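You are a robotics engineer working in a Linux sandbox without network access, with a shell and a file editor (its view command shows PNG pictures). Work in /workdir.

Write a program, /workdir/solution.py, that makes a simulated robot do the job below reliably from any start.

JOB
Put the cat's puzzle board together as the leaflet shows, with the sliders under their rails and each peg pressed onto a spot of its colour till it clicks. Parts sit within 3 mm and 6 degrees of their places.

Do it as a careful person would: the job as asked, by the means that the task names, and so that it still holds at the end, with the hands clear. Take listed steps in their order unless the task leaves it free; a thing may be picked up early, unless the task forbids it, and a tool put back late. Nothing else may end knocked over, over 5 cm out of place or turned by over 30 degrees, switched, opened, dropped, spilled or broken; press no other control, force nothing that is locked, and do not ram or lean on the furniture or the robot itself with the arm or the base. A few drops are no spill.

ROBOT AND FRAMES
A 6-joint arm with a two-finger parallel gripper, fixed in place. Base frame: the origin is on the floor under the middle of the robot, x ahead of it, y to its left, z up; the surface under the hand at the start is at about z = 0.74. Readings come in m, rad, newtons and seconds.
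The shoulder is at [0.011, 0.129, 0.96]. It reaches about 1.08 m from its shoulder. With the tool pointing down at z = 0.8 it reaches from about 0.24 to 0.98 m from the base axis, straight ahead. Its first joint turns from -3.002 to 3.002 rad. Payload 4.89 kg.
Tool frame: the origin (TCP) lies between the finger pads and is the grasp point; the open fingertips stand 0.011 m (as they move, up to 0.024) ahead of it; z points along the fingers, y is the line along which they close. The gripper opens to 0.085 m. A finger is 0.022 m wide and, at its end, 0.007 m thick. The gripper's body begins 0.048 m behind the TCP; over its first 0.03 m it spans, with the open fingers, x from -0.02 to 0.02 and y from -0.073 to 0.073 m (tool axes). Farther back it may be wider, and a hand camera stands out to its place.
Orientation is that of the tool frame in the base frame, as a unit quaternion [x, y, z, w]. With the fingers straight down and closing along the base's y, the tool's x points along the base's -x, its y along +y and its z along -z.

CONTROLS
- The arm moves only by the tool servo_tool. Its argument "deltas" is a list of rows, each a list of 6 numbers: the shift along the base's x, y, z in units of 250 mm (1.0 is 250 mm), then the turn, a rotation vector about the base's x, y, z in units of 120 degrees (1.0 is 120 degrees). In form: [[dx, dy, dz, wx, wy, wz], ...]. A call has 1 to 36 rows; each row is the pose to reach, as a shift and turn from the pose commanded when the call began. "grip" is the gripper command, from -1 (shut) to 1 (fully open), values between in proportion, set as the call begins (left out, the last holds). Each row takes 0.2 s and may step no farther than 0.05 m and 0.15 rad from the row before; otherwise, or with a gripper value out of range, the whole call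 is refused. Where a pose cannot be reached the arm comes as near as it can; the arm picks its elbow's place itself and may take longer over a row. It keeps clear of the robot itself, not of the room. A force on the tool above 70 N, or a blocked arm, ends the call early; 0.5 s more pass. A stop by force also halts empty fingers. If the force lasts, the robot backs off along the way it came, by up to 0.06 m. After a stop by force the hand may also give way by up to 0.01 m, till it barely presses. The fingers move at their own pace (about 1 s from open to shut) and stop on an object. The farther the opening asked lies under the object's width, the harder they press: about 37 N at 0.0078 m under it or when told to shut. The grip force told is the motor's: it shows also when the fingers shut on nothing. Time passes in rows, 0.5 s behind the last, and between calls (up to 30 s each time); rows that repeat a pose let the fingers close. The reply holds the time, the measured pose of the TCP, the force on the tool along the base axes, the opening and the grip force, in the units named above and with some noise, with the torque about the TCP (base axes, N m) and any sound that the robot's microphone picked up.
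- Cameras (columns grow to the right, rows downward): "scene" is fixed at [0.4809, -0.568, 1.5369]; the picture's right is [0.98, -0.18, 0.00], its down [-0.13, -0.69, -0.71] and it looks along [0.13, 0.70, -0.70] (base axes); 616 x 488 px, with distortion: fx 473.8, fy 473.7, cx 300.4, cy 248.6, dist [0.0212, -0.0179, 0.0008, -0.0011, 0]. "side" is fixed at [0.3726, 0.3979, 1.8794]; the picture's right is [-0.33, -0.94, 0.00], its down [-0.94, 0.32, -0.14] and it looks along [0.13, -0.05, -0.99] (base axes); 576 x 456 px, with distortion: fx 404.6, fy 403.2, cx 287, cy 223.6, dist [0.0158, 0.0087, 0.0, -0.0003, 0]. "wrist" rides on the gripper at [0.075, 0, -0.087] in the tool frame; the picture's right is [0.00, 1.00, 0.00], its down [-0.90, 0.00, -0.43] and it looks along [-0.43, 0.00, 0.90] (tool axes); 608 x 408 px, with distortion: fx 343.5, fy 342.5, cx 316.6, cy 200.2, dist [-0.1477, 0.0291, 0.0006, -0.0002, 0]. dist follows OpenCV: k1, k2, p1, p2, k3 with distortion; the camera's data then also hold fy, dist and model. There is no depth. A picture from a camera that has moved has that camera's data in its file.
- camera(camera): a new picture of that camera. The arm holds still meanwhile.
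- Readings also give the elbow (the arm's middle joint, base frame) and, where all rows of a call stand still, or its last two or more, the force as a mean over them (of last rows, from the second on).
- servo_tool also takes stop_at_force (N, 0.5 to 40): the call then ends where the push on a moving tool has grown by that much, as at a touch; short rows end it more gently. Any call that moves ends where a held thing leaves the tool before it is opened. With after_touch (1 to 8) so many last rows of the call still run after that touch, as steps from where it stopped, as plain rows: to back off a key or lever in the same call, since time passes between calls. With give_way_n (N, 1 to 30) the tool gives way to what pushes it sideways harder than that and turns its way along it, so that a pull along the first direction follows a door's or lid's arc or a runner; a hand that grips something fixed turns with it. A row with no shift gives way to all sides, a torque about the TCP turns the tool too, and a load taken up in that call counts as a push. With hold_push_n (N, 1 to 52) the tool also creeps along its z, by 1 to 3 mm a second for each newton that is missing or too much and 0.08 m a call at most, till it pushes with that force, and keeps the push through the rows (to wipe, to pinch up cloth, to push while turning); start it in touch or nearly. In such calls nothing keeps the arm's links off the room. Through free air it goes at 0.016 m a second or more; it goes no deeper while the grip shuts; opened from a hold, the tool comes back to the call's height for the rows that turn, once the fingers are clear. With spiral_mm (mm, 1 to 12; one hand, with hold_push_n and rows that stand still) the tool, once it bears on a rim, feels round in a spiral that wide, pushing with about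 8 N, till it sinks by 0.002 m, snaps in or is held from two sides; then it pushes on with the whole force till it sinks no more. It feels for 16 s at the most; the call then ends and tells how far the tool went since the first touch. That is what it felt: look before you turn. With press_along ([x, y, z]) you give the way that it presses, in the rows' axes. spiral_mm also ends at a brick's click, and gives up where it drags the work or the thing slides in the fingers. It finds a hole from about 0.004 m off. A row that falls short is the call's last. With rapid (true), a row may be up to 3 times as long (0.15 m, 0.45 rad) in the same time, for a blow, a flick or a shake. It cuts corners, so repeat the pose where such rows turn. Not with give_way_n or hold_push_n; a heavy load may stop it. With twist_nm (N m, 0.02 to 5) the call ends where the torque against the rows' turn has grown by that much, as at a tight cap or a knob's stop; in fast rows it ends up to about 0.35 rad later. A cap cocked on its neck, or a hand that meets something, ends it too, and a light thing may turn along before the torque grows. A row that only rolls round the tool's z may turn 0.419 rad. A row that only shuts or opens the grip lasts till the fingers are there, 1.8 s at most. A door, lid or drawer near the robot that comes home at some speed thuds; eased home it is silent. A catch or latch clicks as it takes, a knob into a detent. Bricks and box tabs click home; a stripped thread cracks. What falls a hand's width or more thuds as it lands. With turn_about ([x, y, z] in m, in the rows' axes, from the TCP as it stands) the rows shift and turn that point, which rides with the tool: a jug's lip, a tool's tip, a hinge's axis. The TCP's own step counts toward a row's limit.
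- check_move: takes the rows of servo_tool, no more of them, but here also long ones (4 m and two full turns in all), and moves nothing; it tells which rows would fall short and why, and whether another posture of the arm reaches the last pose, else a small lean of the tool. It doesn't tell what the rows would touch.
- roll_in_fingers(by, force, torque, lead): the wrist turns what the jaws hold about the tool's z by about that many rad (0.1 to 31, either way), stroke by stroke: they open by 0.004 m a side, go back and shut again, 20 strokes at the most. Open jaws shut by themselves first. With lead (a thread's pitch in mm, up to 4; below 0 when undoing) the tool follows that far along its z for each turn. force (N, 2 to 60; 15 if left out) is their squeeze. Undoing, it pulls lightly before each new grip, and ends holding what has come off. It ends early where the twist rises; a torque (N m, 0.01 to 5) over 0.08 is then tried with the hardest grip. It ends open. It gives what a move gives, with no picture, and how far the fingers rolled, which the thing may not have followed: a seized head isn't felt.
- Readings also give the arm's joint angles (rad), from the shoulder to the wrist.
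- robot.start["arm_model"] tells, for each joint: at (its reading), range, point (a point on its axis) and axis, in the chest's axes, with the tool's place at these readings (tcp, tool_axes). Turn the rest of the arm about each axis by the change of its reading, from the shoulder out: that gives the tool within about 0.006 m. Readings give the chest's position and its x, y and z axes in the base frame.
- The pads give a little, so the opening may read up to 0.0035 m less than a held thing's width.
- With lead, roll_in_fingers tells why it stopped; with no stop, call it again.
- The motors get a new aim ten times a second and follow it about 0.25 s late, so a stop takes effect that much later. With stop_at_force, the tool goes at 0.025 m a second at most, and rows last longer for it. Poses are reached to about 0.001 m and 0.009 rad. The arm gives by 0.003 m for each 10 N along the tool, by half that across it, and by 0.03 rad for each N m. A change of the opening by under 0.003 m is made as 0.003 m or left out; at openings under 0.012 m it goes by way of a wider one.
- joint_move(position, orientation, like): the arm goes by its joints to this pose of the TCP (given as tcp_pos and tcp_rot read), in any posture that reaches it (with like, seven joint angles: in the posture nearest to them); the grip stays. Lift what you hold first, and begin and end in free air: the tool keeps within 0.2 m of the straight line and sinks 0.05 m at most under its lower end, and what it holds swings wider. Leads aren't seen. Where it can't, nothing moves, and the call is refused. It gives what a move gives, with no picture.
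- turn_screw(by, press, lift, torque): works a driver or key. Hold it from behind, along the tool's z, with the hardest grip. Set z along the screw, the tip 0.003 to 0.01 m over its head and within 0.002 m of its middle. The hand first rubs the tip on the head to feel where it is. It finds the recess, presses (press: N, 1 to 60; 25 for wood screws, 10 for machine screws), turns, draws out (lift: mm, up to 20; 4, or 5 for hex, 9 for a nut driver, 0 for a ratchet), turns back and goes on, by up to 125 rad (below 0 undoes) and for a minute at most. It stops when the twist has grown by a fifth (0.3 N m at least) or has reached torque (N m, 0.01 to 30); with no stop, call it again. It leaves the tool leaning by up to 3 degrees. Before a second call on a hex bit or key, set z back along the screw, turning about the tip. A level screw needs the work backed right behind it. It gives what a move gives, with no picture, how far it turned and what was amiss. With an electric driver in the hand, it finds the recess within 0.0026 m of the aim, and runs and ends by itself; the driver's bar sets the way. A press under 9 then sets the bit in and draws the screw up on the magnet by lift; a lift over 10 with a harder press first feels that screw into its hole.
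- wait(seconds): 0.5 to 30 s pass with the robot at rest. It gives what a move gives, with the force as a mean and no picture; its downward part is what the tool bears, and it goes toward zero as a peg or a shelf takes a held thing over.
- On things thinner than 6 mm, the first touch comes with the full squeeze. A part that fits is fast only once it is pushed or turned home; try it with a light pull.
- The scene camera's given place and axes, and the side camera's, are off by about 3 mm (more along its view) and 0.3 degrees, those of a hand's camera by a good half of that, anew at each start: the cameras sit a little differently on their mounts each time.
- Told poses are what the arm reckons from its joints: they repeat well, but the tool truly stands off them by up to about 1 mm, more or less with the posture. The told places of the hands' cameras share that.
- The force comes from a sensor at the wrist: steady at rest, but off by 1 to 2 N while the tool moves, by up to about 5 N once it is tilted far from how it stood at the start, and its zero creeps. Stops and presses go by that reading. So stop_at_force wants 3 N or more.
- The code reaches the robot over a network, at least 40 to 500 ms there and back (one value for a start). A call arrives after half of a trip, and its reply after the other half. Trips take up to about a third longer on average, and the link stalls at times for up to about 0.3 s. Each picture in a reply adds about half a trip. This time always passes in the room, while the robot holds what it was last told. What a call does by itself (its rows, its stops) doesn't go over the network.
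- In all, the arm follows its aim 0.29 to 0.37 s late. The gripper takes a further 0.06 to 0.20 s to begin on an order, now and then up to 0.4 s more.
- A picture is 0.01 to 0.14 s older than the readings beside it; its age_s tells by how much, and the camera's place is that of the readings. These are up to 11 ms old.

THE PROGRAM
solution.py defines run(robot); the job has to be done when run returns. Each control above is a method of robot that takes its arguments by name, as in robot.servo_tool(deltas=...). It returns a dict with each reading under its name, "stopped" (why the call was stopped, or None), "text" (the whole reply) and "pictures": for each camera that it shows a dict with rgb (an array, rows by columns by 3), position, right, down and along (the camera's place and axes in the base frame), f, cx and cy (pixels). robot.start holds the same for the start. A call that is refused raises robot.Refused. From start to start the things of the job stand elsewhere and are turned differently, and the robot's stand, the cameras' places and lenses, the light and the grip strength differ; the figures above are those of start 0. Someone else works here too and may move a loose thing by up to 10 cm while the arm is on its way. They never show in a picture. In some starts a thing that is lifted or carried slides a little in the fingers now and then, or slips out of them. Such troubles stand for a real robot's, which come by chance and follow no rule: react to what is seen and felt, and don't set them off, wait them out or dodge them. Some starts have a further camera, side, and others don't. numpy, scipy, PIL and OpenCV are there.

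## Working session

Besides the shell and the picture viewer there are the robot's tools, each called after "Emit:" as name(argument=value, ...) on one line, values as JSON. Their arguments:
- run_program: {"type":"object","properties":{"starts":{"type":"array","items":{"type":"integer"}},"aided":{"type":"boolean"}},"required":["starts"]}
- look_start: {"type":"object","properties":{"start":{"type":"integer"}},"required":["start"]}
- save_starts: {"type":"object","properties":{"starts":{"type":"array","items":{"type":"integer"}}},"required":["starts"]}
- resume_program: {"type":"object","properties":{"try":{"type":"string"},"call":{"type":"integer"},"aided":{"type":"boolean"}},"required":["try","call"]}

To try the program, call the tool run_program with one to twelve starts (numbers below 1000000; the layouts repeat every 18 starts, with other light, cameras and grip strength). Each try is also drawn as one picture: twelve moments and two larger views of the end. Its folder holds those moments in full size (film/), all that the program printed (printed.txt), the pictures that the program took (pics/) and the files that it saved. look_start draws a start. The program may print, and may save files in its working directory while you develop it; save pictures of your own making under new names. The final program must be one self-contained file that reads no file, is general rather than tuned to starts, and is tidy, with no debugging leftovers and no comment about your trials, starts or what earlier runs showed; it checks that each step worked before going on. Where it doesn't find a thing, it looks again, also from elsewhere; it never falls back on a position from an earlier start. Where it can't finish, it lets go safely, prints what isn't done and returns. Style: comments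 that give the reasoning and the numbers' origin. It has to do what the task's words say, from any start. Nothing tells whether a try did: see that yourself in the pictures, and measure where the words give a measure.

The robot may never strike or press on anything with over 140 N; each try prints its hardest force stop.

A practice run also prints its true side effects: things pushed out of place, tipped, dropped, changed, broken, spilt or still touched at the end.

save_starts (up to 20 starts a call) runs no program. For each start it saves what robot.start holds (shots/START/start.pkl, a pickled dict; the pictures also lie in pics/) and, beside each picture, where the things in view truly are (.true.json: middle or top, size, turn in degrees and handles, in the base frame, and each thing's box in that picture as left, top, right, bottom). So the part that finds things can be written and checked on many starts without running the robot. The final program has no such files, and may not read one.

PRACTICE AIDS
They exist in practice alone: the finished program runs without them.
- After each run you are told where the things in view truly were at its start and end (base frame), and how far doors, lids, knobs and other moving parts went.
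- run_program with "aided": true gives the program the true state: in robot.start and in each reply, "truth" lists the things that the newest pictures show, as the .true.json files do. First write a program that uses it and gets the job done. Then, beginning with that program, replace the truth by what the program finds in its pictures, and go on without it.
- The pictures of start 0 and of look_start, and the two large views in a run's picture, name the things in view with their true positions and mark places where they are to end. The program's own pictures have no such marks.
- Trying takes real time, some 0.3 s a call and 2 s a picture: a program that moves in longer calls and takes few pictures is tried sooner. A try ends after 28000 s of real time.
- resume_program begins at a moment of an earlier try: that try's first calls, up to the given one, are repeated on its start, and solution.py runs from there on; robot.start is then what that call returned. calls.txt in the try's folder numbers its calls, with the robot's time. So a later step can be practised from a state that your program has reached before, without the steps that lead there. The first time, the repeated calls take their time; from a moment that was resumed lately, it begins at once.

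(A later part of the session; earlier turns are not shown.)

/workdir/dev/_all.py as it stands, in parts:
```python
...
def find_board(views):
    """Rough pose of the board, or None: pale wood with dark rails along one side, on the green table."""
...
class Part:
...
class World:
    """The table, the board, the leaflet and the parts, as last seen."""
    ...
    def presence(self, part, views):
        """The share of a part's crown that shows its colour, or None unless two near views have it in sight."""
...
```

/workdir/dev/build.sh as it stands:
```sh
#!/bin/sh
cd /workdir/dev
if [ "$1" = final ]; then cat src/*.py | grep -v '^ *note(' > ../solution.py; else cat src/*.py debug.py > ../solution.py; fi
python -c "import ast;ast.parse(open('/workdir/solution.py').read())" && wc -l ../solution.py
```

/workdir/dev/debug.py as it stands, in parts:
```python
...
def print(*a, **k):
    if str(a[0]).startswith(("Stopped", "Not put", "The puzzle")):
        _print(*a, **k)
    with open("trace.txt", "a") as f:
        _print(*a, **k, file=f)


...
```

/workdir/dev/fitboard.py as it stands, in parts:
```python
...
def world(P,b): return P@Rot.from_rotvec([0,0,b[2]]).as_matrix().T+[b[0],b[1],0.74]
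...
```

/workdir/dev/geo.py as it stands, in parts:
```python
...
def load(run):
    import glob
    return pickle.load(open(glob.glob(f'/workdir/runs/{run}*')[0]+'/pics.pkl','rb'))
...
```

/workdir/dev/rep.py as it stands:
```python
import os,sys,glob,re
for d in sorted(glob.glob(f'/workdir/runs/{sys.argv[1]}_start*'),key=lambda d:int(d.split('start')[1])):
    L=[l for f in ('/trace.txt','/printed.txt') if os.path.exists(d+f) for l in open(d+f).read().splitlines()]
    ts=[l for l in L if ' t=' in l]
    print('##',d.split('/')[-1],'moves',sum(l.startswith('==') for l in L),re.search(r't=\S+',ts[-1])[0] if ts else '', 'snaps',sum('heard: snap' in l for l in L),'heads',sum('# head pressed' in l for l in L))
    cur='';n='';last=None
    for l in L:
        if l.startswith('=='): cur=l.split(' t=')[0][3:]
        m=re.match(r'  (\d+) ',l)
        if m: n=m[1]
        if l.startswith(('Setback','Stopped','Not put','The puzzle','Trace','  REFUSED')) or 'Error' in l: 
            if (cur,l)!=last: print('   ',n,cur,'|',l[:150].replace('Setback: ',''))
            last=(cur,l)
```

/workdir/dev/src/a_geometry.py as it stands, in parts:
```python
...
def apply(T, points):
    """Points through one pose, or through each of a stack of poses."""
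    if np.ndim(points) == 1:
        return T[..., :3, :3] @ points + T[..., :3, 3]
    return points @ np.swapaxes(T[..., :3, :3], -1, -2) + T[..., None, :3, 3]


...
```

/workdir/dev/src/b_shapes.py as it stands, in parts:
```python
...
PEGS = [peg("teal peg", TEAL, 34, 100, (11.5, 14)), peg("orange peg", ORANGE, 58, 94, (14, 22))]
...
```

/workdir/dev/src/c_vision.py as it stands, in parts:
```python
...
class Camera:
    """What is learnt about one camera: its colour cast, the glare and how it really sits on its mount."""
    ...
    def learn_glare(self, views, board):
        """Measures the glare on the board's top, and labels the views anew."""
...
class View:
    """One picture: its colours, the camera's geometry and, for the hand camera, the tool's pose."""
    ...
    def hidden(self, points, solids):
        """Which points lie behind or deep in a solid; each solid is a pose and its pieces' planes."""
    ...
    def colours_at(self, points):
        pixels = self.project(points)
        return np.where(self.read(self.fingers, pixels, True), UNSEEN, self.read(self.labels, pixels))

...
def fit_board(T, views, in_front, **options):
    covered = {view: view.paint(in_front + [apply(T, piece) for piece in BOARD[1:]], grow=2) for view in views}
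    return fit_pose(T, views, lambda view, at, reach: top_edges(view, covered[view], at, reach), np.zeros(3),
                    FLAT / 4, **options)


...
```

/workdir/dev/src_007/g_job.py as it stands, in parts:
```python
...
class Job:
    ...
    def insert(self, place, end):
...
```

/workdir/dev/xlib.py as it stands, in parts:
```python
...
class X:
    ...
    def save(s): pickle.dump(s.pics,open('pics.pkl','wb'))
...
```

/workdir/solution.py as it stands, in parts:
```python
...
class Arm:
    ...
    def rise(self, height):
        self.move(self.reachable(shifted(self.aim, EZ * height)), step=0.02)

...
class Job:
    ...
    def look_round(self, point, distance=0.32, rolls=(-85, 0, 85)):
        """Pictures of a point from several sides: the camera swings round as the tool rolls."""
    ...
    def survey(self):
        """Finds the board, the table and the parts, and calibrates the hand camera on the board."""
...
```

```bash
cd /workdir/dev; cp -r src src_034; grep -n "arm_model\|chest" /workdir/dev/h1.py | head -5; cat > harness_look.py <<'E'


def run(robot):
    import pickle
    print(list(robot.start))
    if "arm_model" not in robot.start:
        print("no model"); return
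    job = Job(robot)
    job.arm.rise(0.02)
    job.survey()
    b = job.world.board
    print("glare", job.camera.glare)
    for dist, rolls in (0.32, (-85, 0, 85)), (0.3, (-110, -25, 60)):
        job.look_round(b[:3, 3], dist, rolls)
    pickle.dump(dict(board=b, mount=job.camera.mount, glare=job.camera.glare), open("state.pkl", "wb"))
E
cat final_034.py harness_look.py > ../solution.py; tail -3 ../runs/035_start77777/calls.txt; tail -3 ../runs/035_start4006/calls.txt; cat src/c_vision.py
```

```text
880 1667.8 s servo_tool
881 1668.1 s camera
882 1669.8 s servo_tool
859 1692.5 s servo_tool
860 1692.8 s camera
861 1694.9 s servo_tool


# ---------------------------------------------------------------- pictures

def disc(radius):
    return cv2.getStructuringElement(cv2.MORPH_ELLIPSE, (2 * radius + 1,) * 2)


class Camera:
    """What is learnt about one camera: its colour cast, the glare and how it really sits on its mount."""

    def __init__(self):
        # The table's log ratios and log brightness: as in plain light, till a picture shows enough of it.
        self.cast = np.array([-0.22, -0.14, 4.85])
        self.glare = 0.5  # good enough to find the board in any light
        self.mount = np.eye(4)

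    def learn_glare(self, views, board):
        """Measures the glare on the board's top, and labels the views anew."""
        top = [apply(board, block((-150, 150), (-25, 90), (BOARD_TOP,)))]
        reds = []
        for view in views:
            self.classify(view.rgb)  # for the cast in this view
            logs = np.log(view.rgb[view.paint(top) & (view.labels == WOOD)] + 6)
            reds.extend(logs[:, 0] - logs[:, 1] - self.cast[0])
        self.glare = float(np.clip((PLAIN_WOOD - np.median(reds)) / (PLAIN_WOOD - GLARING_WOOD), 0, 1.3))
        for view in views:
            view.labels = self.classify(view.rgb)

    def classify(self, rgb):
        """A colour label for each pixel. Brightness counts from the table's, in logs: -0.85 is under half of
        it, -0.25 three quarters; those limits lie between the neighbouring colours' own readings."""
        logs = np.log(rgb + 6)  # the offset tames the grain in dark pixels
        hue = np.dstack([logs[..., 0] - logs[..., 1], logs[..., 2] - logs[..., 1]])
        light = logs.mean(2)
        # Home in on the table's green from the side that faces away from the grey floor.
        hues, green = hue[::4, ::4].reshape(-1, 2), np.array([-0.35, -0.17])
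        for radius in (0.25, 0.15, 0.1, 0.08):
            near = np.linalg.norm(hues - green, axis=1) < radius
            green = np.median(hues[near], 0) if near.any() else green
        if near.mean() > 0.08 and green[0] < -0.08:
            self.cast = np.r_[green, np.median(light[::4, ::4].ravel()[near])]
        chart = hue_chart(self.glare)
        cell = np.clip((hue - self.cast[:2] + HUE_SPAN) / HUE_STEP, 0, len(chart) - 1).astype(int)
        labels = chart[cell[..., 0], cell[..., 1]]
        level = self.cast[2]
        if near.mean() <= 0.08 and np.mean(labels == WOOD) > 0.2:
            level = np.percentile(light[labels == WOOD], 70) - (0.42 - 0.2 * self.glare)  # wood is that much brighter
        # Dark faces take on the table's green by reflection: black looks like it, and brown like wood.
        labels[(labels == BENCH) & (light < level - 0.85)] = WHITE
        labels[(labels == WOOD) & (light < level - 0.25)] = BROWN
        # Where two colours blur into a third, a seam under 5 px wide forms; its sides share it out.
        seam = cv2.erode(labels, disc(2)) != cv2.dilate(labels, disc(2))
        labels = labels[tuple(distance_transform_edt(seam, return_distances=False, return_indices=True))]
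        neutral = labels == WHITE
        labels[neutral & (light < level - 0.15)] = GREY
        labels[neutral & (light < level - 0.85)] = BLACK
        return labels


class View:
    """One picture: its colours, the camera's geometry and, for the hand camera, the tool's pose."""

    def __init__(self, picture, camera, opening=None):
        self.camera, self.opening = camera, opening
        self.rgb = cv2.GaussianBlur(np.asarray(picture["rgb"], np.float32), (0, 0), 0.7)
        self.labels = camera.classify(self.rgb)
        axes = np.array([picture["right"], picture["down"], picture["along"]], float).T
        self.told = pose(picture["position"], Rotation.from_matrix(axes).as_matrix())
        self.focal = np.array([picture["f"], picture.get("fy", picture["f"])])
        self.centre = np.array([picture["cx"], picture["cy"]])
        self.dist = picture.get("dist", np.zeros(5))
        self.fingers = np.zeros(self.labels.shape, bool)
        if opening is not None:
            # The camera's told pose is steadier than the reading of the tool's turn.
            self.tool = self.told @ inverse(pose(LENS, LENS_AXES))
            fingers = [apply(self.tool, piece[piece[:, 2] > -0.095]) for piece in hand(opening)[0][:8]]
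            self.fingers = self.paint(fingers, grow=3)

    @property
    def eye(self):
        return self.told @ self.camera.mount

    def project(self, points, eye=None):
        eye = self.eye if eye is None else eye
        q = (points - eye[:3, 3]) @ eye[:3, :3]
        # The clip keeps the lens formula from folding far-off points back into the picture.
        x, y = (np.clip(q[..., k] / np.maximum(q[..., 2], 1e-3), -1.3, 1.3) for k in (0, 1))
        k1, k2, p1, p2, k3 = self.dist
        r = x * x + y * y
        gain = 1 + r * (k1 + r * (k2 + r * k3))
        return np.stack([x * gain + 2 * p1 * x * y + p2 * (r + 2 * x * x),
                         y * gain + 2 * p2 * x * y + p1 * (r + 2 * y * y)], -1) * self.focal + self.centre

    def pixel_size(self, point):
        return np.linalg.norm(point - self.told[:3, 3]) / self.focal[0]

    def read(self, image, pixels, outside=0):
        u, v = np.rint(pixels[..., 0]).astype(int), np.rint(pixels[..., 1]).astype(int)
        inside = (u >= 0) & (v >= 0) & (u < image.shape[1]) & (v < image.shape[0])
        return np.where(inside, image[np.where(inside, v, 0), np.where(inside, u, 0)], outside)

    def shows(self, points, pixels):
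        """Which points are in the picture and not behind a finger. The camera sits in the middle
        plane of the jaws, so nothing that lies between them is hidden by them."""
        seen = ~self.read(self.fingers, pixels, True)
        if self.opening is not None:
            between = np.abs(apply(inverse(self.tool), points)[..., 1]) < self.opening / 2 + 1.5 * MM
            seen |= between & (self.read(self.labels, pixels) != UNSEEN)
        return seen

    def hidden(self, points, solids):
        """Which points lie behind or deep in a solid; each solid is a pose and its pieces' planes."""
        behind = np.zeros(len(points), bool)
        for T, planes in solids:
            eye, ends = apply(inverse(T), self.eye[:3, 3]), apply(inverse(T), points)
            for p in planes:
                a, b = p[:, :3] @ eye + p[:, 3] + 0.7 * MM, ends @ p[:, :3].T + p[:, 3] + 0.7 * MM
                crossing = a / np.where(a == b, 1, a - b)  # share of the line of sight at which it meets each plane
                enter = np.where(a > 0, np.where(b < 0, crossing, np.inf), 0).max(1)
                behind |= enter < np.where((a <= 0) & (b > 0), crossing, 1).min(1)
        return behind

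    def colours_at(self, points):
        pixels = self.project(points)
        return np.where(self.read(self.fingers, pixels, True), UNSEEN, self.read(self.labels, pixels))

    def paint(self, pieces, grow=0):
        """Mask of the pixels that convex pieces (in the base frame) cover."""
        mask = np.zeros(self.labels.shape, np.uint8)
        for piece in pieces:
            hull = np.rint(cv2.convexHull(self.project(piece).astype(np.float32)) * 16).astype(np.int32)
            cv2.fillConvexPoly(mask, hull, 1, shift=4)
        return cv2.dilate(mask, disc(grow)) > 0

    def outline(self, pieces):
        """Points on the outline of convex pieces, every 2.5 px, with their outward normals in the picture."""
        rims = []
        for piece in pieces:
            pixels = self.project(piece)
            ring = cv2.convexHull(pixels.astype(np.float32), returnPoints=False)[:, 0]
            if len(ring) < 3:
                continue
            ring = np.r_[ring, ring[0]]
            sides = np.diff(pixels[ring], axis=0)
            rims.append((piece[ring], pixels[ring], unit(sides[:, ::-1] * (1, -1)), np.linalg.norm(sides, axis=1)))
        points, normals = [np.zeros((0, 3))], [np.zeros((0, 2))]
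        for k, (corners, _, ways, lengths) in enumerate(rims):
            ends = np.r_[0, np.cumsum(lengths)]
            at = np.arange(1, ends[-1], 2.5)
            side = np.searchsorted(ends, at) - 1
            share = ((at - ends[side]) / lengths[side])[:, None]
            spots = corners[side] * (1 - share) + corners[side + 1] * share
            pixels, free = self.project(spots), np.ones(len(at), bool)
            for _, rim, rim_ways, _ in rims[:k] + rims[k + 1:]:
                free &= (pixels @ rim_ways.T - np.sum(rim[:-1] * rim_ways, 1)).max(1) > 1
            free &= self.shows(spots, pixels)
            points.append(spots[free])
            normals.append(ways[side][free])
        return np.vstack(points), np.vstack(normals)

    def profiles(self, pixels, normals, offsets):
        """Colours along short lines through the pixels."""
        lines = (pixels[:, None] + normals[:, None] * offsets[..., None]).astype(np.float32)
        return cv2.remap(self.rgb, lines[..., 0], lines[..., 1], cv2.INTER_LINEAR, borderMode=cv2.BORDER_REPLICATE)


def steepest(values, offsets):
    """Where each profile (sampled every half pixel) falls most steeply, and by how much a pixel."""
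    fall = values[:, :-2] - values[:, 2:]
    k, rows = np.clip(fall.argmax(1), 1, fall.shape[1] - 2), np.arange(len(fall))
    a, b, c = fall[rows, k - 1], fall[rows, k], fall[rows, k + 1]
    fine = np.clip((a - c) / np.minimum(a - 2 * b + c, -1e-6) / 4, -0.5, 0.5)
    return np.broadcast_to(offsets, values.shape)[rows, k + 1] + fine, b


def part_edges(view, pieces, colours, solids, T, reach):
    """Outline points of a shape at pose T, their normals, and how far out (px) the picture has the edge."""
    points, normals = view.outline([apply(T, piece) for piece in pieces])
    seen = ~view.hidden(points, solids)
    points, normals = points[seen], normals[seen]
    if not len(points):
        return points, normals, np.zeros(0)
    pixels = view.project(points)
    steps = np.arange(-reach - 4, reach + 4) + 0.5
    labels = view.read(view.labels, pixels[:, None] + normals[:, None] * steps[:, None])
    own = np.c_[np.zeros(len(points)), np.cumsum(np.isin(labels, colours), 1)]
    drop = 2 * own[:, 4:-4] - own[:, :-8] - own[:, 8:]  # own colour in the 4 px before, less the 4 px after
    places = np.arange(-reach, reach + 1)
    best = (drop - np.abs(places) / (reach + 1)).argmax(1)
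    rows = np.arange(len(points))
    found = (drop[rows, best] >= 3) & (labels[rows, best + 6] != UNSEEN)
    # The labels give the edge to a pixel or so; the blur between the two sides' colours gives the rest.
    offsets = places[best][:, None] + np.arange(-2.5, 3.6, 0.5)
    rgb = view.profiles(pixels, normals, offsets)
    rgb -= 0.5 * rgb.mean(2, keepdims=True)  # hue counts more than brightness, which shadows change
    contrast = unit(rgb[:, :2].mean(1) - rgb[:, -2:].mean(1))
    out, _ = steepest(np.einsum("nkc,nc->nk", rgb, contrast), offsets)
    return points, normals, np.where(found, out, np.nan)


def top_edges(view, covered, T, reach):
    """As part_edges, for the edges in the board's top; `covered` masks the parts in front of it."""
    points, ways = apply(T, BOARD_EDGES), BOARD_EDGE_WAYS @ T[:3, :3].T
    pixels = view.project(points)
    along = unit(view.project(points + MM * np.cross(EZ, ways)) - pixels)
    normals = along[:, ::-1] * (1, -1)
    normals *= np.sign(np.sum(normals * (view.project(points + MM * ways) - pixels), 1))[:, None]
    keep = ~np.any([view.read(covered | view.fingers, pixels + k * normals, True) for k in (-4, 0, 4)], 0)
    # Where the board's side shows, its lower edge may well be the stronger one.
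    keep &= ~BOARD_RIM | (np.sum((view.project(points - EZ * BOARD_TOP * MM) - pixels) * normals, 1) < 1)
    points, pixels, normals = points[keep], pixels[keep], normals[keep]
    if not len(points):
        return points, normals, np.zeros(0)
    offsets = np.arange(-reach - 1, reach + 1.1, 0.5)
    out, fall = steepest(view.profiles(pixels, normals, offsets).mean(2), offsets)
    on_wood = view.read(view.labels, pixels + (out - 3)[:, None] * normals) == WOOD
    return points, normals, np.where((fall > 7) & on_wood, out, np.nan)


def fit_pose(T, views, edges, about, spread, axes=np.eye(3), reaches=(8, 5, 3)):
    """Moves a pose till the model's edges lie on those in the pictures.

    spread: how far off the pose may be, along and about `axes` through the model's point `about`.
    reaches: how far (px) from the model's edges the real ones are sought, round by round.
    Returns the pose, the agreement (the share of the visible edge points that lie within 1.3 px, a little
    over the lens's blur) and their number. Shade and reflections cost a true pose up to a third of its
    points, while a false one seldom keeps half; the callers' limits lie in between.
    """
    first, spread, agreement, count = T, np.asarray(spread, float), 0.0, 0
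    for reach in reaches:
        found, count = [], 0
        for view in views:
            points, normals, out = edges(view, T, reach)
            ok, count = np.isfinite(out), count + len(out)
            if ok.any():
                aims = view.project(points[ok]) + normals[ok] * out[ok, None]
                found.append((view, apply(inverse(T), points[ok]), normals[ok], aims))
        if sum(len(f[1]) for f in found) < 6:
            return first, 0.0, count
        for scale in (reach / 2, reach / 4, reach / 5):
            centre, rows, errors = apply(T, about), [], []
            for view, local, normals, aims in found:
                points = apply(T, local)
                pixels = view.project(points + np.vstack([np.zeros(3), np.eye(3) * 1e-4])[:, None])
                slope = np.sum((pixels[1:] - pixels[0]) * normals, -1).T / 1e-4
                rows.append(np.c_[slope @ axes, np.cross(points - centre, slope) @ axes] * spread)
                errors.append(np.sum((aims - pixels[0]) * normals, 1))
            rows, errors = np.vstack(rows), np.concatenate(errors)
            weighted = rows / (1 + (errors / scale) ** 2)[:, None]
            gone = np.r_[(centre - apply(first, about)) @ axes, turn_between(first, T) @ axes]
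            step = np.linalg.solve(weighted.T @ rows + np.eye(6), weighted.T @ errors - gone / np.maximum(spread, 1e-3))
            agreement = np.sum(np.abs(errors - rows @ step) < 1.3) / max(count, 40)  # a few points prove little
            step *= spread
            T = shifted(turned(T, axes @ step[3:], centre), axes @ step[:3])
    return T, agreement, count


FLAT = np.array([20 * MM, 20 * MM, 0, 0, 0, 30 * DEG])  # a thing on a flat top only slides and spins
FREE = np.array([15 * MM] * 3 + [20 * DEG] * 3)


def fit_part(kind, T, views, solids, spread=FLAT, **options):
    """The part's pose and the agreement, as from fit_pose; `solids` are the things that may hide it."""
    def edges(view, at, reach):
        return part_edges(view, kind.pieces, kind.colours, solids, at, reach)

    found, agreement, _ = fit_pose(T, views, edges, kind.middle, spread, **options)
    if kind.spins and abs(T[2, 2]) > 0.99:  # on end, its heading can't be seen, so that stays as it was
        found = pose(found[:3, 3], turn(swing_to(T[:3, 2], found[:3, 2])) @ T[:3, :3])
    return found, agreement


def fit_held(kind, T, view):
    """As fit_part, for a part in the jaws. They shade its sides, so only its two ends count; and the
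    pick has its pose right to half a millimetre, apart from a drum's roll."""
    def ends(view, at, reach):
        points, normals, out = part_edges(view, kind.pieces, kind.colours, [], at, reach)
        clear = abs(normals[:, 1]) > 0.5
        return points[clear], normals[clear], out[clear]

    view.labels[view.labels == CLAY] = ORANGE  # that is how it looks in the hand's shade
    spread = [0.4 * MM, 0.4 * MM, 0.3 * MM, (5 if kind in DRUMS else 0.2) * DEG, 0.3 * DEG, 0.2 * DEG]
    return fit_pose(T, [view], ends, kind.middle, spread, axes=view.tool[:3, :3], reaches=(10, 6, 3))[:2]


def fit_board(T, views, in_front, **options):
    covered = {view: view.paint(in_front + [apply(T, piece) for piece in BOARD[1:]], grow=2) for view in views}
    return fit_pose(T, views, lambda view, at, reach: top_edges(view, covered[view], at, reach), np.zeros(3),
                    FLAT / 4, **options)


def fit_leaflet(T, views, solids):
    return fit_pose(T, views, lambda view, at, reach: part_edges(view, LEAFLET_FACE, PAPER, solids, at, reach),
                    np.zeros(3), FLAT / 4)[0]


def calibrate(camera, board, views):
    """Finds how the hand camera really sits, from views of the board with the hand turned different
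    ways. The task gives the size of that error: some 2 mm and 0.2 degrees."""
    def poses(x):
        return (shifted(turned(board, EZ * x[2] * DEG, board[:3, 3]), np.r_[x[:2], 0] * MM),
                pose(x[3:6] * 2 * MM, turn(x[6:] * 0.2 * DEG)))

    def errors(x):
        T, mount = poses(x)
        return np.concatenate([np.sum((view.project(apply(T, local), view.told @ mount) - aims) * normals, 1)
                               for view, local, normals, aims in found] + [0.5 * x[3:]])

    x = np.zeros(9)
    for reach in (7, 4, 3):
        T, camera.mount = poses(x)
        found = []
        for view in views:
            covered = view.paint([apply(T, piece) for piece in BOARD[1:]], grow=2)
            points, normals, out = top_edges(view, covered, T, reach)
            ok = np.isfinite(out)
            found.append((view, apply(inverse(T), points[ok]), normals[ok],
                          view.project(points[ok]) + normals[ok] * out[ok, None]))
        x = least_squares(errors, x, loss="cauchy", f_scale=reach / 5).x
    T, camera.mount = poses(x)
    return T
```

Emit:
resume_program(try="runs/035_start77777", call=882, aided=true)

```text
start 77777: the program crashed; ended at 1793 s after 58 calls; force stops 0; side effects: none; picture: runs/036_start77777/film.png
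truly, at the start (base frame, m): puzzle board middle [0.672, 0.011, 0.758], turned -100.0 degrees; red slider middle [0.572, -0.602, 0.753], turned -9.0 degrees; yellow slider middle [0.481, -0.232, 0.753], turned 71.0 degrees; blue slider middle [0.827, -0.325, 0.753], turned 94.0 degrees; stop pin middle [0.743, -0.351, 0.761], turned 134.0 degrees; notched upright middle [0.614, 0.228, 0.782], turned 100.0 degrees; notched upright middle [0.676, 0.351, 0.782], turned -57.0 degrees; notched upright middle [0.897, 0.373, 0.782], turned 5.0 degrees; green treat drum middle [0.89, 0.156, 0.759], turned 45.0 degrees; purple treat drum middle [0.494, 0.11, 0.759], turned 113.0 degrees; treat cup middle [0.551, 0.338, 0.758], turned -81.0 degrees; cup cover middle [0.708, -0.269, 0.755], turned -127.0 degrees; treat cup middle [0.545, 0.247, 0.758], turned -97.0 degrees; cup cover middle [0.644, -0.444, 0.755], turned 104.0 degrees; tall orange peg middle [0.624, -0.24, 0.75], turned -30.0 degrees; short teal peg middle [0.831, -0.429, 0.75], turned -167.0 degrees
truly, at the end (base frame, m): puzzle board middle [0.671, 0.018, 0.758], turned -99.0 degrees; red slider middle [0.624, 0.128, 0.777], turned 81.0 degrees; yellow slider middle [0.616, 0.078, 0.777], turned 81.0 degrees; blue slider middle [0.609, 0.029, 0.777], turned 81.0 degrees; stop pin middle [0.601, -0.019, 0.768], turned 157.0 degrees; notched upright middle [0.754, 0.135, 0.789], turned 81.0 degrees; notched upright middle [0.742, 0.054, 0.789], turned -99.0 degrees; notched upright middle [0.729, -0.027, 0.789], turned -98.0 degrees; green treat drum middle [0.747, 0.095, 0.819], turned 81.0 degrees; purple treat drum middle [0.736, 0.013, 0.82], turned 81.0 degrees; treat cup middle [0.651, -0.098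, 0.765], turned -124.0 degrees; cup cover middle [0.714, -0.109, 0.791], turned -121.0 degrees; treat cup middle [0.715, -0.108, 0.765], turned -135.0 degrees; cup cover middle [0.65, -0.099, 0.791], turned 125.0 degrees; tall orange peg middle [0.694, 0.151, 0.793], turned -130.0 degrees; short teal peg middle [0.666, -0.031, 0.781], turned -160.0 degrees
['stopped', 'text', 'time', 'tcp_pos', 'tcp_rot', 'ft_force', 'wrist_torque', 'opening', 'finger_force', 'joint angles', 'elbow', "joints allow a turn about the tool's z of", 'chest position', 'chest axes', 'truth', 'pictures', 'arm_model']
Traceback (most recent call last):
  File "solution.py", line 1890, in run
    job.survey()
    ~~~~~~~~~~^^
  File "solution.py", line 1549, in survey
    raise Trouble("the board is nowhere to be seen")
<run_path>.Trouble: the board is nowhere to be seen
```

```bash
cd /workdir; cp dev/final_034.py solution.py; ls runs/036_start77777 runs/036_start77777/pics | tr '\n' ' ' | cut -c1-1500; cd runs/036_start77777; python - <<'E'
import json,glob
for f in sorted(glob.glob('pics/*_wrist.json'),key=lambda p:int(p.split('/')[1].split('_')[0]))[-30:]:
    j=json.load(open(f)); print(f,j['position'],end=' | ')
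E
```

```text
runs/036_start77777: calls.txt film film.png pics printed.txt solution.py  runs/036_start77777/pics: 1001_wrist.json 1001_wrist.png 1003_wrist.json 1003_wrist.png 1005_wrist.json 1005_wrist.png 950_wrist.json 950_wrist.png 952_wrist.json 952_wrist.png 954_wrist.json 954_wrist.png 956_wrist.json 956_wrist.png 958_wrist.json 958_wrist.png 960_wrist.json 960_wrist.png 963_wrist.json 963_wrist.png 965_wrist.json 965_wrist.png 967_wrist.json 967_wrist.png 970_wrist.json 970_wrist.png 972_wrist.json 972_wrist.png 974_wrist.json 974_wrist.png 976_wrist.json 976_wrist.png 978_wrist.json 978_wrist.png 980_wrist.json 980_wrist.png 982_wrist.json 982_wrist.png 984_wrist.json 984_wrist.png 986_wrist.json 986_wrist.png 989_wrist.json 989_wrist.png 991_wrist.json 991_wrist.png 993_wrist.json 993_wrist.png 995_wrist.json 995_wrist.png 997_wrist.json 997_wrist.png 999_wrist.json 999_wrist.png 
pics/950_wrist.json [0.5044, 0.3304, 1.1672] | pics/952_wrist.json [0.504, -0.0011, 1.166] | pics/954_wrist.json [0.5038, -0.3302, 1.1667] | pics/956_wrist.json [0.7039, -0.3294, 1.1661] | pics/958_wrist.json [0.7035, -0.0012, 1.166] | pics/960_wrist.json [0.7034, 0.3286, 1.1659] | pics/963_wrist.json [0.6581, 0.151, 1.0284] | pics/965_wrist.json [0.5312, 0.0134, 1.0281] | pics/967_wrist.json [0.6576, -0.1249, 1.0279] | pics/970_wrist.json [0.5042, 0.0695, 1.1661] | pics/972_wrist.json [0.5042, 0.3994, 1.1665] | pics/974_wrist.json [0.4722, 0.6839, 1.1663] | pics/976_wrist.json [0.5752, 0.5978, 1.1667] | pics/978_wrist.json [0.7042, 0.399, 1.1668] | pics/980_wrist.json [0.7041, 0.0688, 1.1662] | pics/982_wrist.json [0.6529, 0.1558, 1.0283] | pics/984_wrist.json [0.5278, 0.0164, 1.0277] | pics/986_wrist.json [0.6539, -0.1208, 1.0283] | pics/989_wrist.json [0.5036, -0.0711, 1.1662] |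 pics/991_wrist.json [0.504, -0.4015, 1.1661] | pics/993_wrist.json [0.4717, -0.6856, 1.166] | pics/995_wrist.json [0.5747, -0.5997, 1.1667] | pics/997_wrist.json [0.7041, -0.3998, 1.1662] | pics/999_wrist.json [0.7038, -0.0703, 1.1664] | pics/1001_wrist.json [0.6578, -0.1246, 1.0279] | pics/1003_wrist.json [0.5305, 0.0124, 1.0282] | pics/1005_wrist.json [0.6579, 0.1516, 1.0275] | 
```

```bash
cd /workdir/runs/036_start77777; mkdir -p /workdir/dev/keep77777; cp pics/96[357]_wrist.* pics/95[0-9]_wrist.* pics/960_wrist.* /workdir/dev/keep77777/; python - <<'E'
import sys,json,numpy as np,cv2
sys.path.insert(0,'/workdir'); import solution as S
from PIL import Image
def load(p):
    j=dict(json.load(open(p[:-4]+'.json'))); j['rgb']=np.array(Image.open(p).convert('RGB')); return j
cam=S.Camera()
views=[S.View(load(f'pics/{k}_wrist.png'),cam,0.085) for k in (952,963,965,967)][1:]
B=S.find_board(views); 
seats=lambda B:[S.apply(B@pl.pose,pc) for pl in S.PLACES for pc in pl.kind.pieces]
for _ in range(2): B,ag,_n=S.fit_board(B,views,seats(B),reaches=(12,8,5,3))
cam.learn_glare(views,B); print(ag,cam.glare,cam.cast)
pal=np.array([(0,0,0),(60,110,70),(230,200,130),(110,60,30),(255,255,255),(140,140,140),(20,20,20),(200,100,70),(255,0,0),(255,255,0),(0,0,255),(0,255,255),(255,140,0),(0,220,0),(160,0,220)],np.uint8)
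top=np.hstack([load(f'pics/{k}_wrist.png')['rgb'] for k in (963,965,967)]); bot=np.hstack([pal[v.labels] for v in views])
Image.fromarray(np.vstack([top,bot])).save('/workdir/dev/v/l77777.png')
w=S.World(); w.board=B; w.parts=[S.Part(p.kind,B@p.pose,p) for p in S.PLACES]
for part in w.parts:
    crown,solids=S.apply(part.pose,part.kind.crown),w.solids(without=part)
    print(part.kind.name, w.presence(part,views), [dict(zip(*[a.tolist() for a in np.unique(v.colours_at(crown)[~v.hidden(crown,solids)],return_counts=True)])) for v in views] if part.kind is S.PEGS[0] else '')
E
```

```text
0.42857142857142855 0.16024383902549744 [-0.19845843 -0.05391932  5.1192036 ]
red slider 0.7428571428571429 
yellow slider 0.7428571428571429 
blue slider 0.8952380952380953 
stop pin 0.7777777777777778 
teal peg 0.5765398550724637 [{3: 1, 11: 47}, {0: 33, 3: 5, 4: 1, 11: 9}, {2: 12, 11: 8, 12: 26}]
teal peg 0.0 [{2: 48}, {2: 48}, {2: 23, 12: 25}]
teal peg 0.5763888888888888 [{2: 27, 11: 21}, {2: 18, 11: 30}, {2: 10, 3: 6, 11: 32}]
orange peg 0.5416666666666666 
orange peg 0.4513888888888889 
orange peg 0.4375 
upright 0.49563492063492065 
upright 0.6251167133520075 
upright 0.6324214792299899 
purple drum 0.7797885188611368 
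green drum 0.7695035460992908 
cup None 
cup None 
cover 0.8229166666666667 
cover 0.8333333333333334 
```

View /workdir/dev/v/l77777.png

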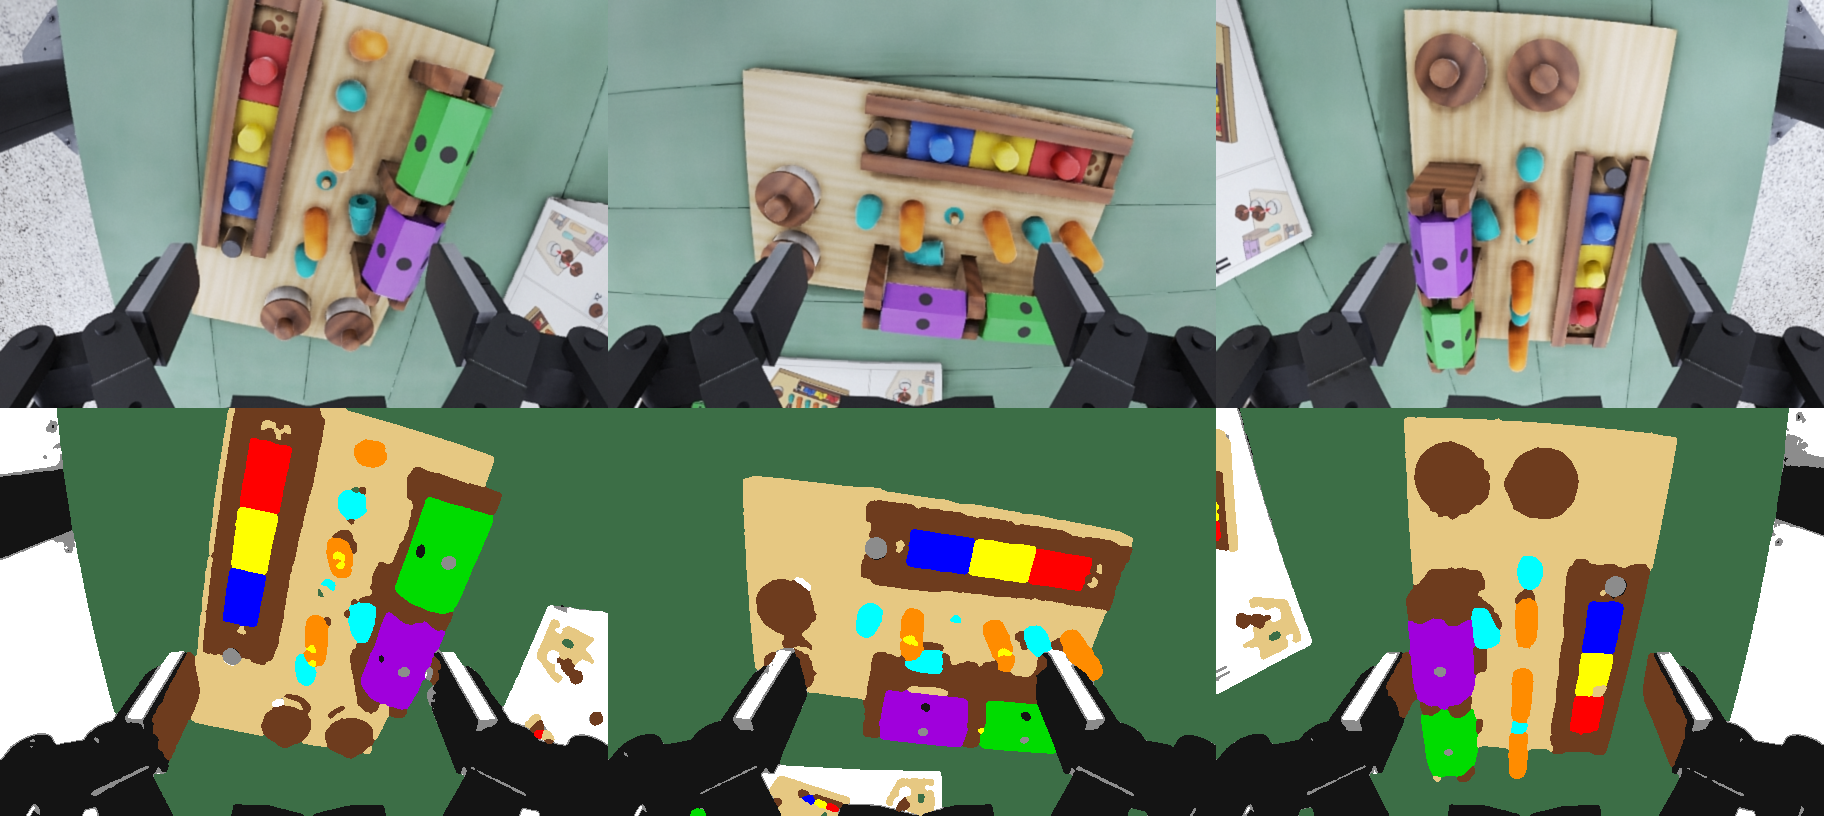

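```bash
cd /workdir/dev; ./build.sh; python - <<'E'
from PIL import Image
im=Image.open('/workdir/runs/035_start4006/film.png')
a=im.crop((1050,450,1140,540)).resize((720,720),Image.LANCZOS); b=im.crop((200,735,340,875)).resize((720,720),Image.LANCZOS)
M=Image.new('RGB',(1440,720)); M.paste(a,(0,0)); M.paste(b,(720,0)); M.save('v/c4006.png')
E
awk '$4!="camera"{d=$2-p; printf "%s:%.1f ", $1, d} $4=="camera"{printf "| "} {p=$2}' ../runs/035_start77777/calls.txt | cut -c1050-3100
```

```text
1986 ../solution.py
170:2.7 171:1.2 172:1.8 173:1.7 174:2.1 175:1.2 176:1.1 177:1.0 178:1.7 179:2.1 180:2.9 181:1.2 182:1.3 183:1.1 184:1.9 185:1.3 | 187:4.1 | 189:1.9 190:2.7 | 192:3.7 | 194:3.9 | 196:2.3 | 198:3.8 | 200:3.6 | 202:5.8 | 204:2.3 205:1.3 206:2.0 207:1.5 208:1.8 209:1.1 210:1.7 211:1.2 | 213:2.2 214:1.8 215:2.9 | 217:3.8 | 219:3.6 | 221:6.1 222:2.8 | 224:3.2 225:1.3 226:1.2 227:1.5 228:3.1 | 230:3.9 | 232:3.6 | 234:5.8 235:1.3 | 237:2.4 238:1.2 239:2.1 240:1.7 241:1.2 242:3.1 243:1.3 | 245:1.4 246:3.0 247:1.5 248:2.3 249:1.2 250:1.1 251:1.3 252:1.8 253:1.3 | 255:4.0 | 257:5.2 258:1.5 | 260:2.7 261:1.3 262:1.9 263:1.6 264:1.3 265:4.9 266:1.2 | 268:2.7 269:1.3 270:1.2 271:1.9 272:3.5 273:1.4 | 275:2.1 276:1.1 277:2.2 278:1.5 279:1.3 280:5.2 281:1.9 282:1.2 | 284:1.6 285:2.5 286:1.3 287:1.7 288:1.2 289:1.8 290:1.7 291:2.3 292:1.3 293:1.0 294:1.1 295:2.0 296:2.1 297:2.9 298:1.2 299:1.3 300:1.1 301:1.8 302:1.3 | 304:4.0 | 306:1.8 307:2.3 | 309:3.8 | 311:3.8 | 313:1.9 | 315:3.9 | 317:3.9 | 319:5.3 | 321:2.0 322:1.3 323:2.0 324:1.7 325:1.2 326:1.1 327:2.3 328:1.2 329:1.1 330:1.8 331:3.7 | 333:3.9 | 335:3.9 | 337:1.9 | 339:3.8 | 341:3.8 | 343:6.0 344:1.5 | 346:2.1 347:1.3 348:1.9 349:1.6 350:1.3 351:5.3 352:1.8 353:1.3 | 355:2.8 356:1.4 357:1.3 358:1.9 359:3.9 360:1.4 | 362:2.3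 363:1.4 364:2.1 365:1.6 366:1.3 367:5.3 368:1.0 369:1.3 | 371:1.3 372:2.8 373:1.7 374:2.3 375:1.2 376:1.1 377:1.3 378:2.4 379:1.3 | 381:4.1 | 383:6.8 384:1.4 | 386:2.2 387:1.5 388:1.8 389:1.7 390:1.3 391:5.2 392:1.3 | 394:3.2 395:1.4 396:1.3 397:1.9 398:3.9 399:1.3 | 401:2.3 402:1.1 403:2.6 404:1.7 405:1.3 406:5.2 407:1.1 408:1.5 | 410:1.6 411:2.7 412:1.2 413:1.7 414:1.3 415:1.7 416:1.2 417:1.8 418:1.2 419:2.0 420:1.5 421:2.1 422:1.3 423:1.0 424:1.3 425:1.4 426:1.3 | 428:4.0 | 430:5.8 431:1.5 | 433:2.2 434:1.3 435:1.8 436:1.5 437:1.2 438:5.3 439:1.1 440:1.2 | 442:2.9 443:1.4 444:1.3 445:2.0 446:3.7 447:1.2 | 449:2.3 450:1.1 451:2.7 452:1.6 453:1.3 454:5.3 455:1.2 456:1.5 | 458:1.4 459:2.6 460:1.3 461:1.6 462:1.3 463:1.7 464:1.3 465:1.7 466:1.3 467:1.8 468
```

View /workdir/dev/v/c4006.png

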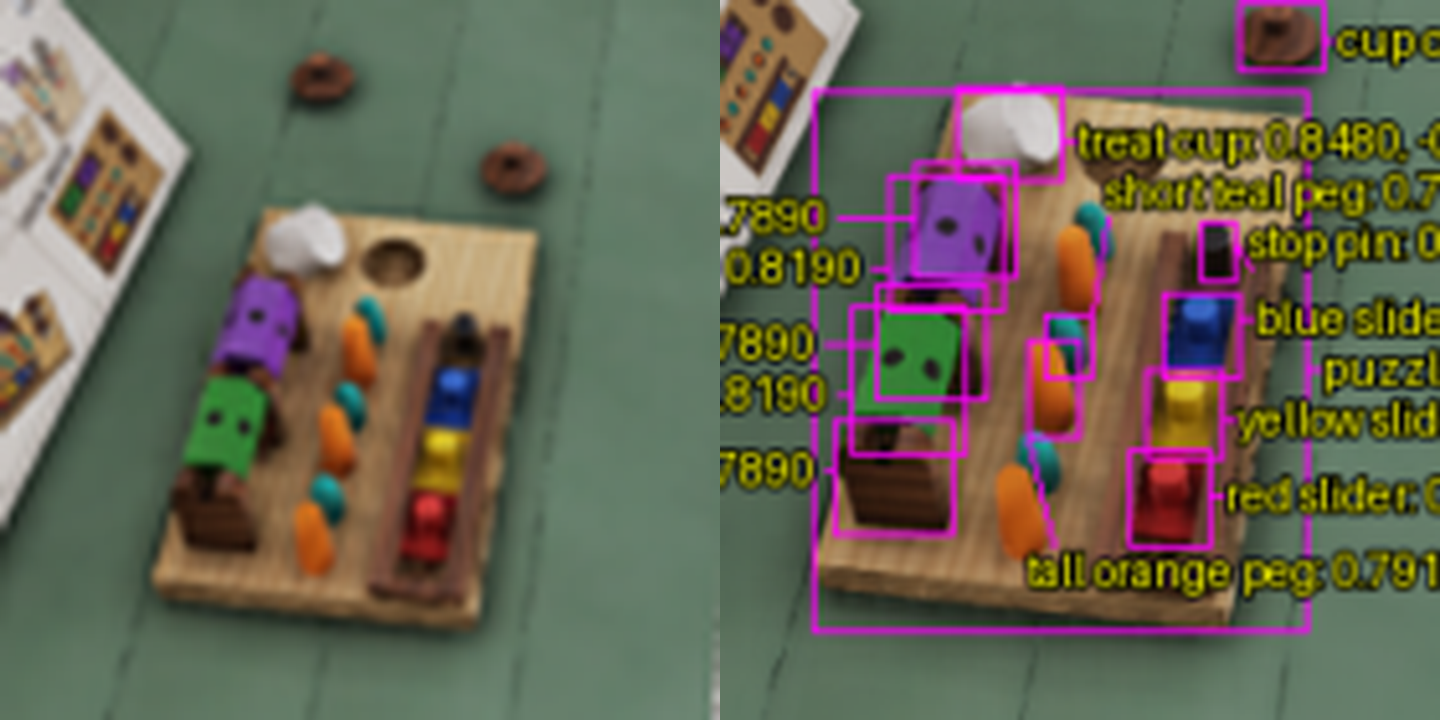

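Emit:
run_program(starts=[77777,4006], aided=true)

```text
start 77777: the program ran to its end; ended at 1077 s after 577 calls; force stops 0; side effects: none; picture: runs/037_start77777/film.png
truly, at the start (base frame, m): puzzle board middle [0.672, 0.011, 0.758], turned -100.0 degrees; red slider middle [0.572, -0.602, 0.753], turned -9.0 degrees; yellow slider middle [0.481, -0.232, 0.753], turned 71.0 degrees; blue slider middle [0.827, -0.325, 0.753], turned 94.0 degrees; stop pin middle [0.743, -0.351, 0.761], turned 134.0 degrees; notched upright middle [0.614, 0.228, 0.782], turned 100.0 degrees; notched upright middle [0.676, 0.351, 0.782], turned -57.0 degrees; notched upright middle [0.897, 0.373, 0.782], turned 5.0 degrees; green treat drum middle [0.89, 0.156, 0.759], turned 45.0 degrees; purple treat drum middle [0.494, 0.11, 0.759], turned 113.0 degrees; treat cup middle [0.551, 0.338, 0.758], turned -81.0 degrees; cup cover middle [0.708, -0.269, 0.755], turned -127.0 degrees; treat cup middle [0.545, 0.247, 0.758], turned -97.0 degrees; cup cover middle [0.644, -0.444, 0.755], turned 104.0 degrees; tall orange peg middle [0.624, -0.24, 0.75], turned -30.0 degrees; short teal peg middle [0.831, -0.429, 0.75], turned -167.0 degrees
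truly, at the end (base frame, m): puzzle board middle [0.67, 0.011, 0.758], turned -100.0 degrees; red slider middle [0.626, 0.123, 0.777], turned 80.0 degrees; yellow slider middle [0.616, 0.073, 0.777], turned 79.0 degrees; blue slider middle [0.607, 0.023, 0.777], turned 79.0 degrees; stop pin middle [0.599, -0.025, 0.768], turned 153.0 degrees; notched upright middle [0.757, 0.125, 0.789], turned 80.0 degrees; notched upright middle [0.742, 0.044, 0.789], turned -100.0 degrees; notched upright middle [0.727, -0.036, 0.789], turned -100.0 degrees; green treat drum middle [0.748, 0.085, 0.82], turned 79.0 degrees; purple treat drum middle [0.734, 0.004, 0.82], turned 80.0 degrees; treat cup middle [0.646, -0.105, 0.765], turned -124.0 degrees; cup cover middle [0.709, -0.118, 0.791], turned -123.0 degrees; treat cup middle [0.71, -0.117, 0.765], turned -137.0 degrees; cup cover middle [0.646, -0.105, 0.791], turned 124.0 degrees; tall orange peg middle [0.697, 0.143, 0.793], turned -132.0 degrees; short teal peg middle [0.663, -0.039, 0.781], turned -150.0 degrees
The puzzle is put together.

start 4006: the program ran to its end; ended at 1299 s after 687 calls; force stops 0; side effects: none; picture: runs/037_start4006/film.png
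truly, at the start (base frame, m): puzzle board middle [0.79, 0.0, 0.758], turned -90.0 degrees; red slider middle [0.833, -0.508, 0.753], turned -101.0 degrees; yellow slider middle [0.615, -0.212, 0.753], turned -72.0 degrees; blue slider middle [1.039, -0.406, 0.753], turned -120.0 degrees; stop pin middle [0.819, -0.201, 0.761], turned -172.0 degrees; notched upright middle [0.581, 0.077, 0.782], turned -59.0 degrees; notched upright middle [0.868, 0.221, 0.782], turned -129.0 degrees; notched upright middle [0.804, 0.301, 0.782], turned -36.0 degrees; green treat drum middle [0.988, 0.317, 0.759], turned 35.0 degrees; purple treat drum middle [0.725, 0.226, 0.759], turned -20.0 degrees; treat cup middle [0.62, 0.163, 0.758], turned -177.0 degrees; cup cover middle [0.879, -0.319, 0.755], turned 15.0 degrees; treat cup middle [0.625, 0.347, 0.758], turned -27.0 degrees; cup cover middle [0.716, -0.238, 0.755], turned -89.0 degrees; tall orange peg middle [0.931, -0.127, 0.75], turned -86.0 degrees; short teal peg middle [0.604, -0.125, 0.75], turned -124.0 degrees
truly, at the end (base frame, m): puzzle board middle [0.789, 0.002, 0.758], turned -89.0 degrees; red slider middle [0.724, 0.104, 0.777], turned -90.0 degrees; yellow slider middle [0.725, 0.053, 0.777], turned -90.0 degrees; blue slider middle [0.725, 0.003, 0.777], turned -89.0 degrees; stop pin middle [0.726, -0.047, 0.768], turned -157.0 degrees; notched upright middle [0.852, 0.13, 0.789], turned -89.0 degrees; notched upright middle [0.852, 0.048, 0.789], turned -89.0 degrees; notched upright middle [0.854, -0.034, 0.789], turned -89.0 degrees; green treat drum middle [0.853, 0.089, 0.819], turned -90.0 degrees; purple treat drum middle [0.853, 0.007, 0.82], turned -90.0 degrees; treat cup middle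 [0.852, -0.116, 0.765], turned 168.0 degrees; cup cover middle [0.788, -0.116, 0.791], turned 30.0 degrees; treat cup middle [0.789, -0.117, 0.765], turned -65.0 degrees; cup cover middle [0.852, -0.117, 0.791], turned -73.0 degrees; tall orange peg middle [0.79, 0.063, 0.793], turned 40.0 degrees; short teal peg middle [0.79, 0.1, 0.781], turned -105.0 degrees
The puzzle is put together.
```

```bash
cd /workdir/dev; cp final_034.py ../solution.py; python rep.py 037; for s in 4006 77777; do echo $s; grep -h "# presence teal" ../runs/037_start$s/trace.txt | sed 's/  # presence teal peg//' | tr '\n' ' '; echo; grep -h "# presence orange" ../runs/037_start$s/trace.txt | sed 's/  # presence orange peg//' | tr '\n' ' '; echo; grep -h "# survey" ../runs/037_start$s/trace.txt; done; grep -n "# pressed" ../runs/037_start77777/trace.txt
```

```text
## 037_start4006 moves 33 t=1299.2 snaps 6 heads 0
    224 teal peg | the jaws didn't get the teal peg
    409 orange peg | stopped in row 2: the held thing left the tool; the commanded pose is now the measured one
    462 upright | the upright is no longer where it was
    687 cover | The puzzle is put together.
## 037_start77777 moves 26 t=1077.0 snaps 6 heads 0
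    577 cover | The puzzle is put together.
4006
 [100. 100.]  [100. 100.]  [100. 100. 100.]  [100. 100. 100.]  [100. 100.]  [100. 100. 100.]  [100. 100. 100.]  [100. 100. 100.]  [100. 100. 100.]  [100. 100. 100.]  [100. 100. 100.]  [ 94. 100. 100.]  [100. 100. 100.]  [100. 100. 100.] 
 [100. 100.]  [100. 100.]  [100. 100. 100.]  [100. 100. 100.]  [0. 0. 0.]  [100. 100.]  [100. 100. 100.]  [100. 100.]  [100. 100. 100.]  [100. 100. 100.]  [100. 100. 100.]  [100. 100. 100.] 
  # survey  at [789.8  -1.2 740. ] tilt 0 0.99 0.01 0.25 1.81 -2.57
77777
 [100. 100.]  [100. 100.]  [100. 100.]  [100. 100. 100.]  [100. 100. 100.]  [ 96. 100.] 
 [100. 100.]  [100. 100.]  [100. 100.]  [100. 100. 100.]  [100. 100.]  [100. 100. 100.] 
  # survey  at [672.1   9.8 740. ] tilt 0 0.98 0.43 1.42 3.4 -3.49
244:  # pressed True d=[1.  0.4 0.1] r=[0. 0. 0.]
309:  # pressed True d=[ 1.3 -0.3 -1.1] r=[0. 0. 0.]
363:  # pressed True d=[ 0.1 -0.3 -0.2] r=[-0.  0. -0.]
441:  # pressed True d=[1.5 1.9 0.3] r=[ 0.  0. -0.]
517:  # pressed True d=[1.3 1.9 0.1] r=[0. 0. 0.]
601:  # pressed True d=[0.7 0.1 0.1] r=[ 0. -0. -0.]
```

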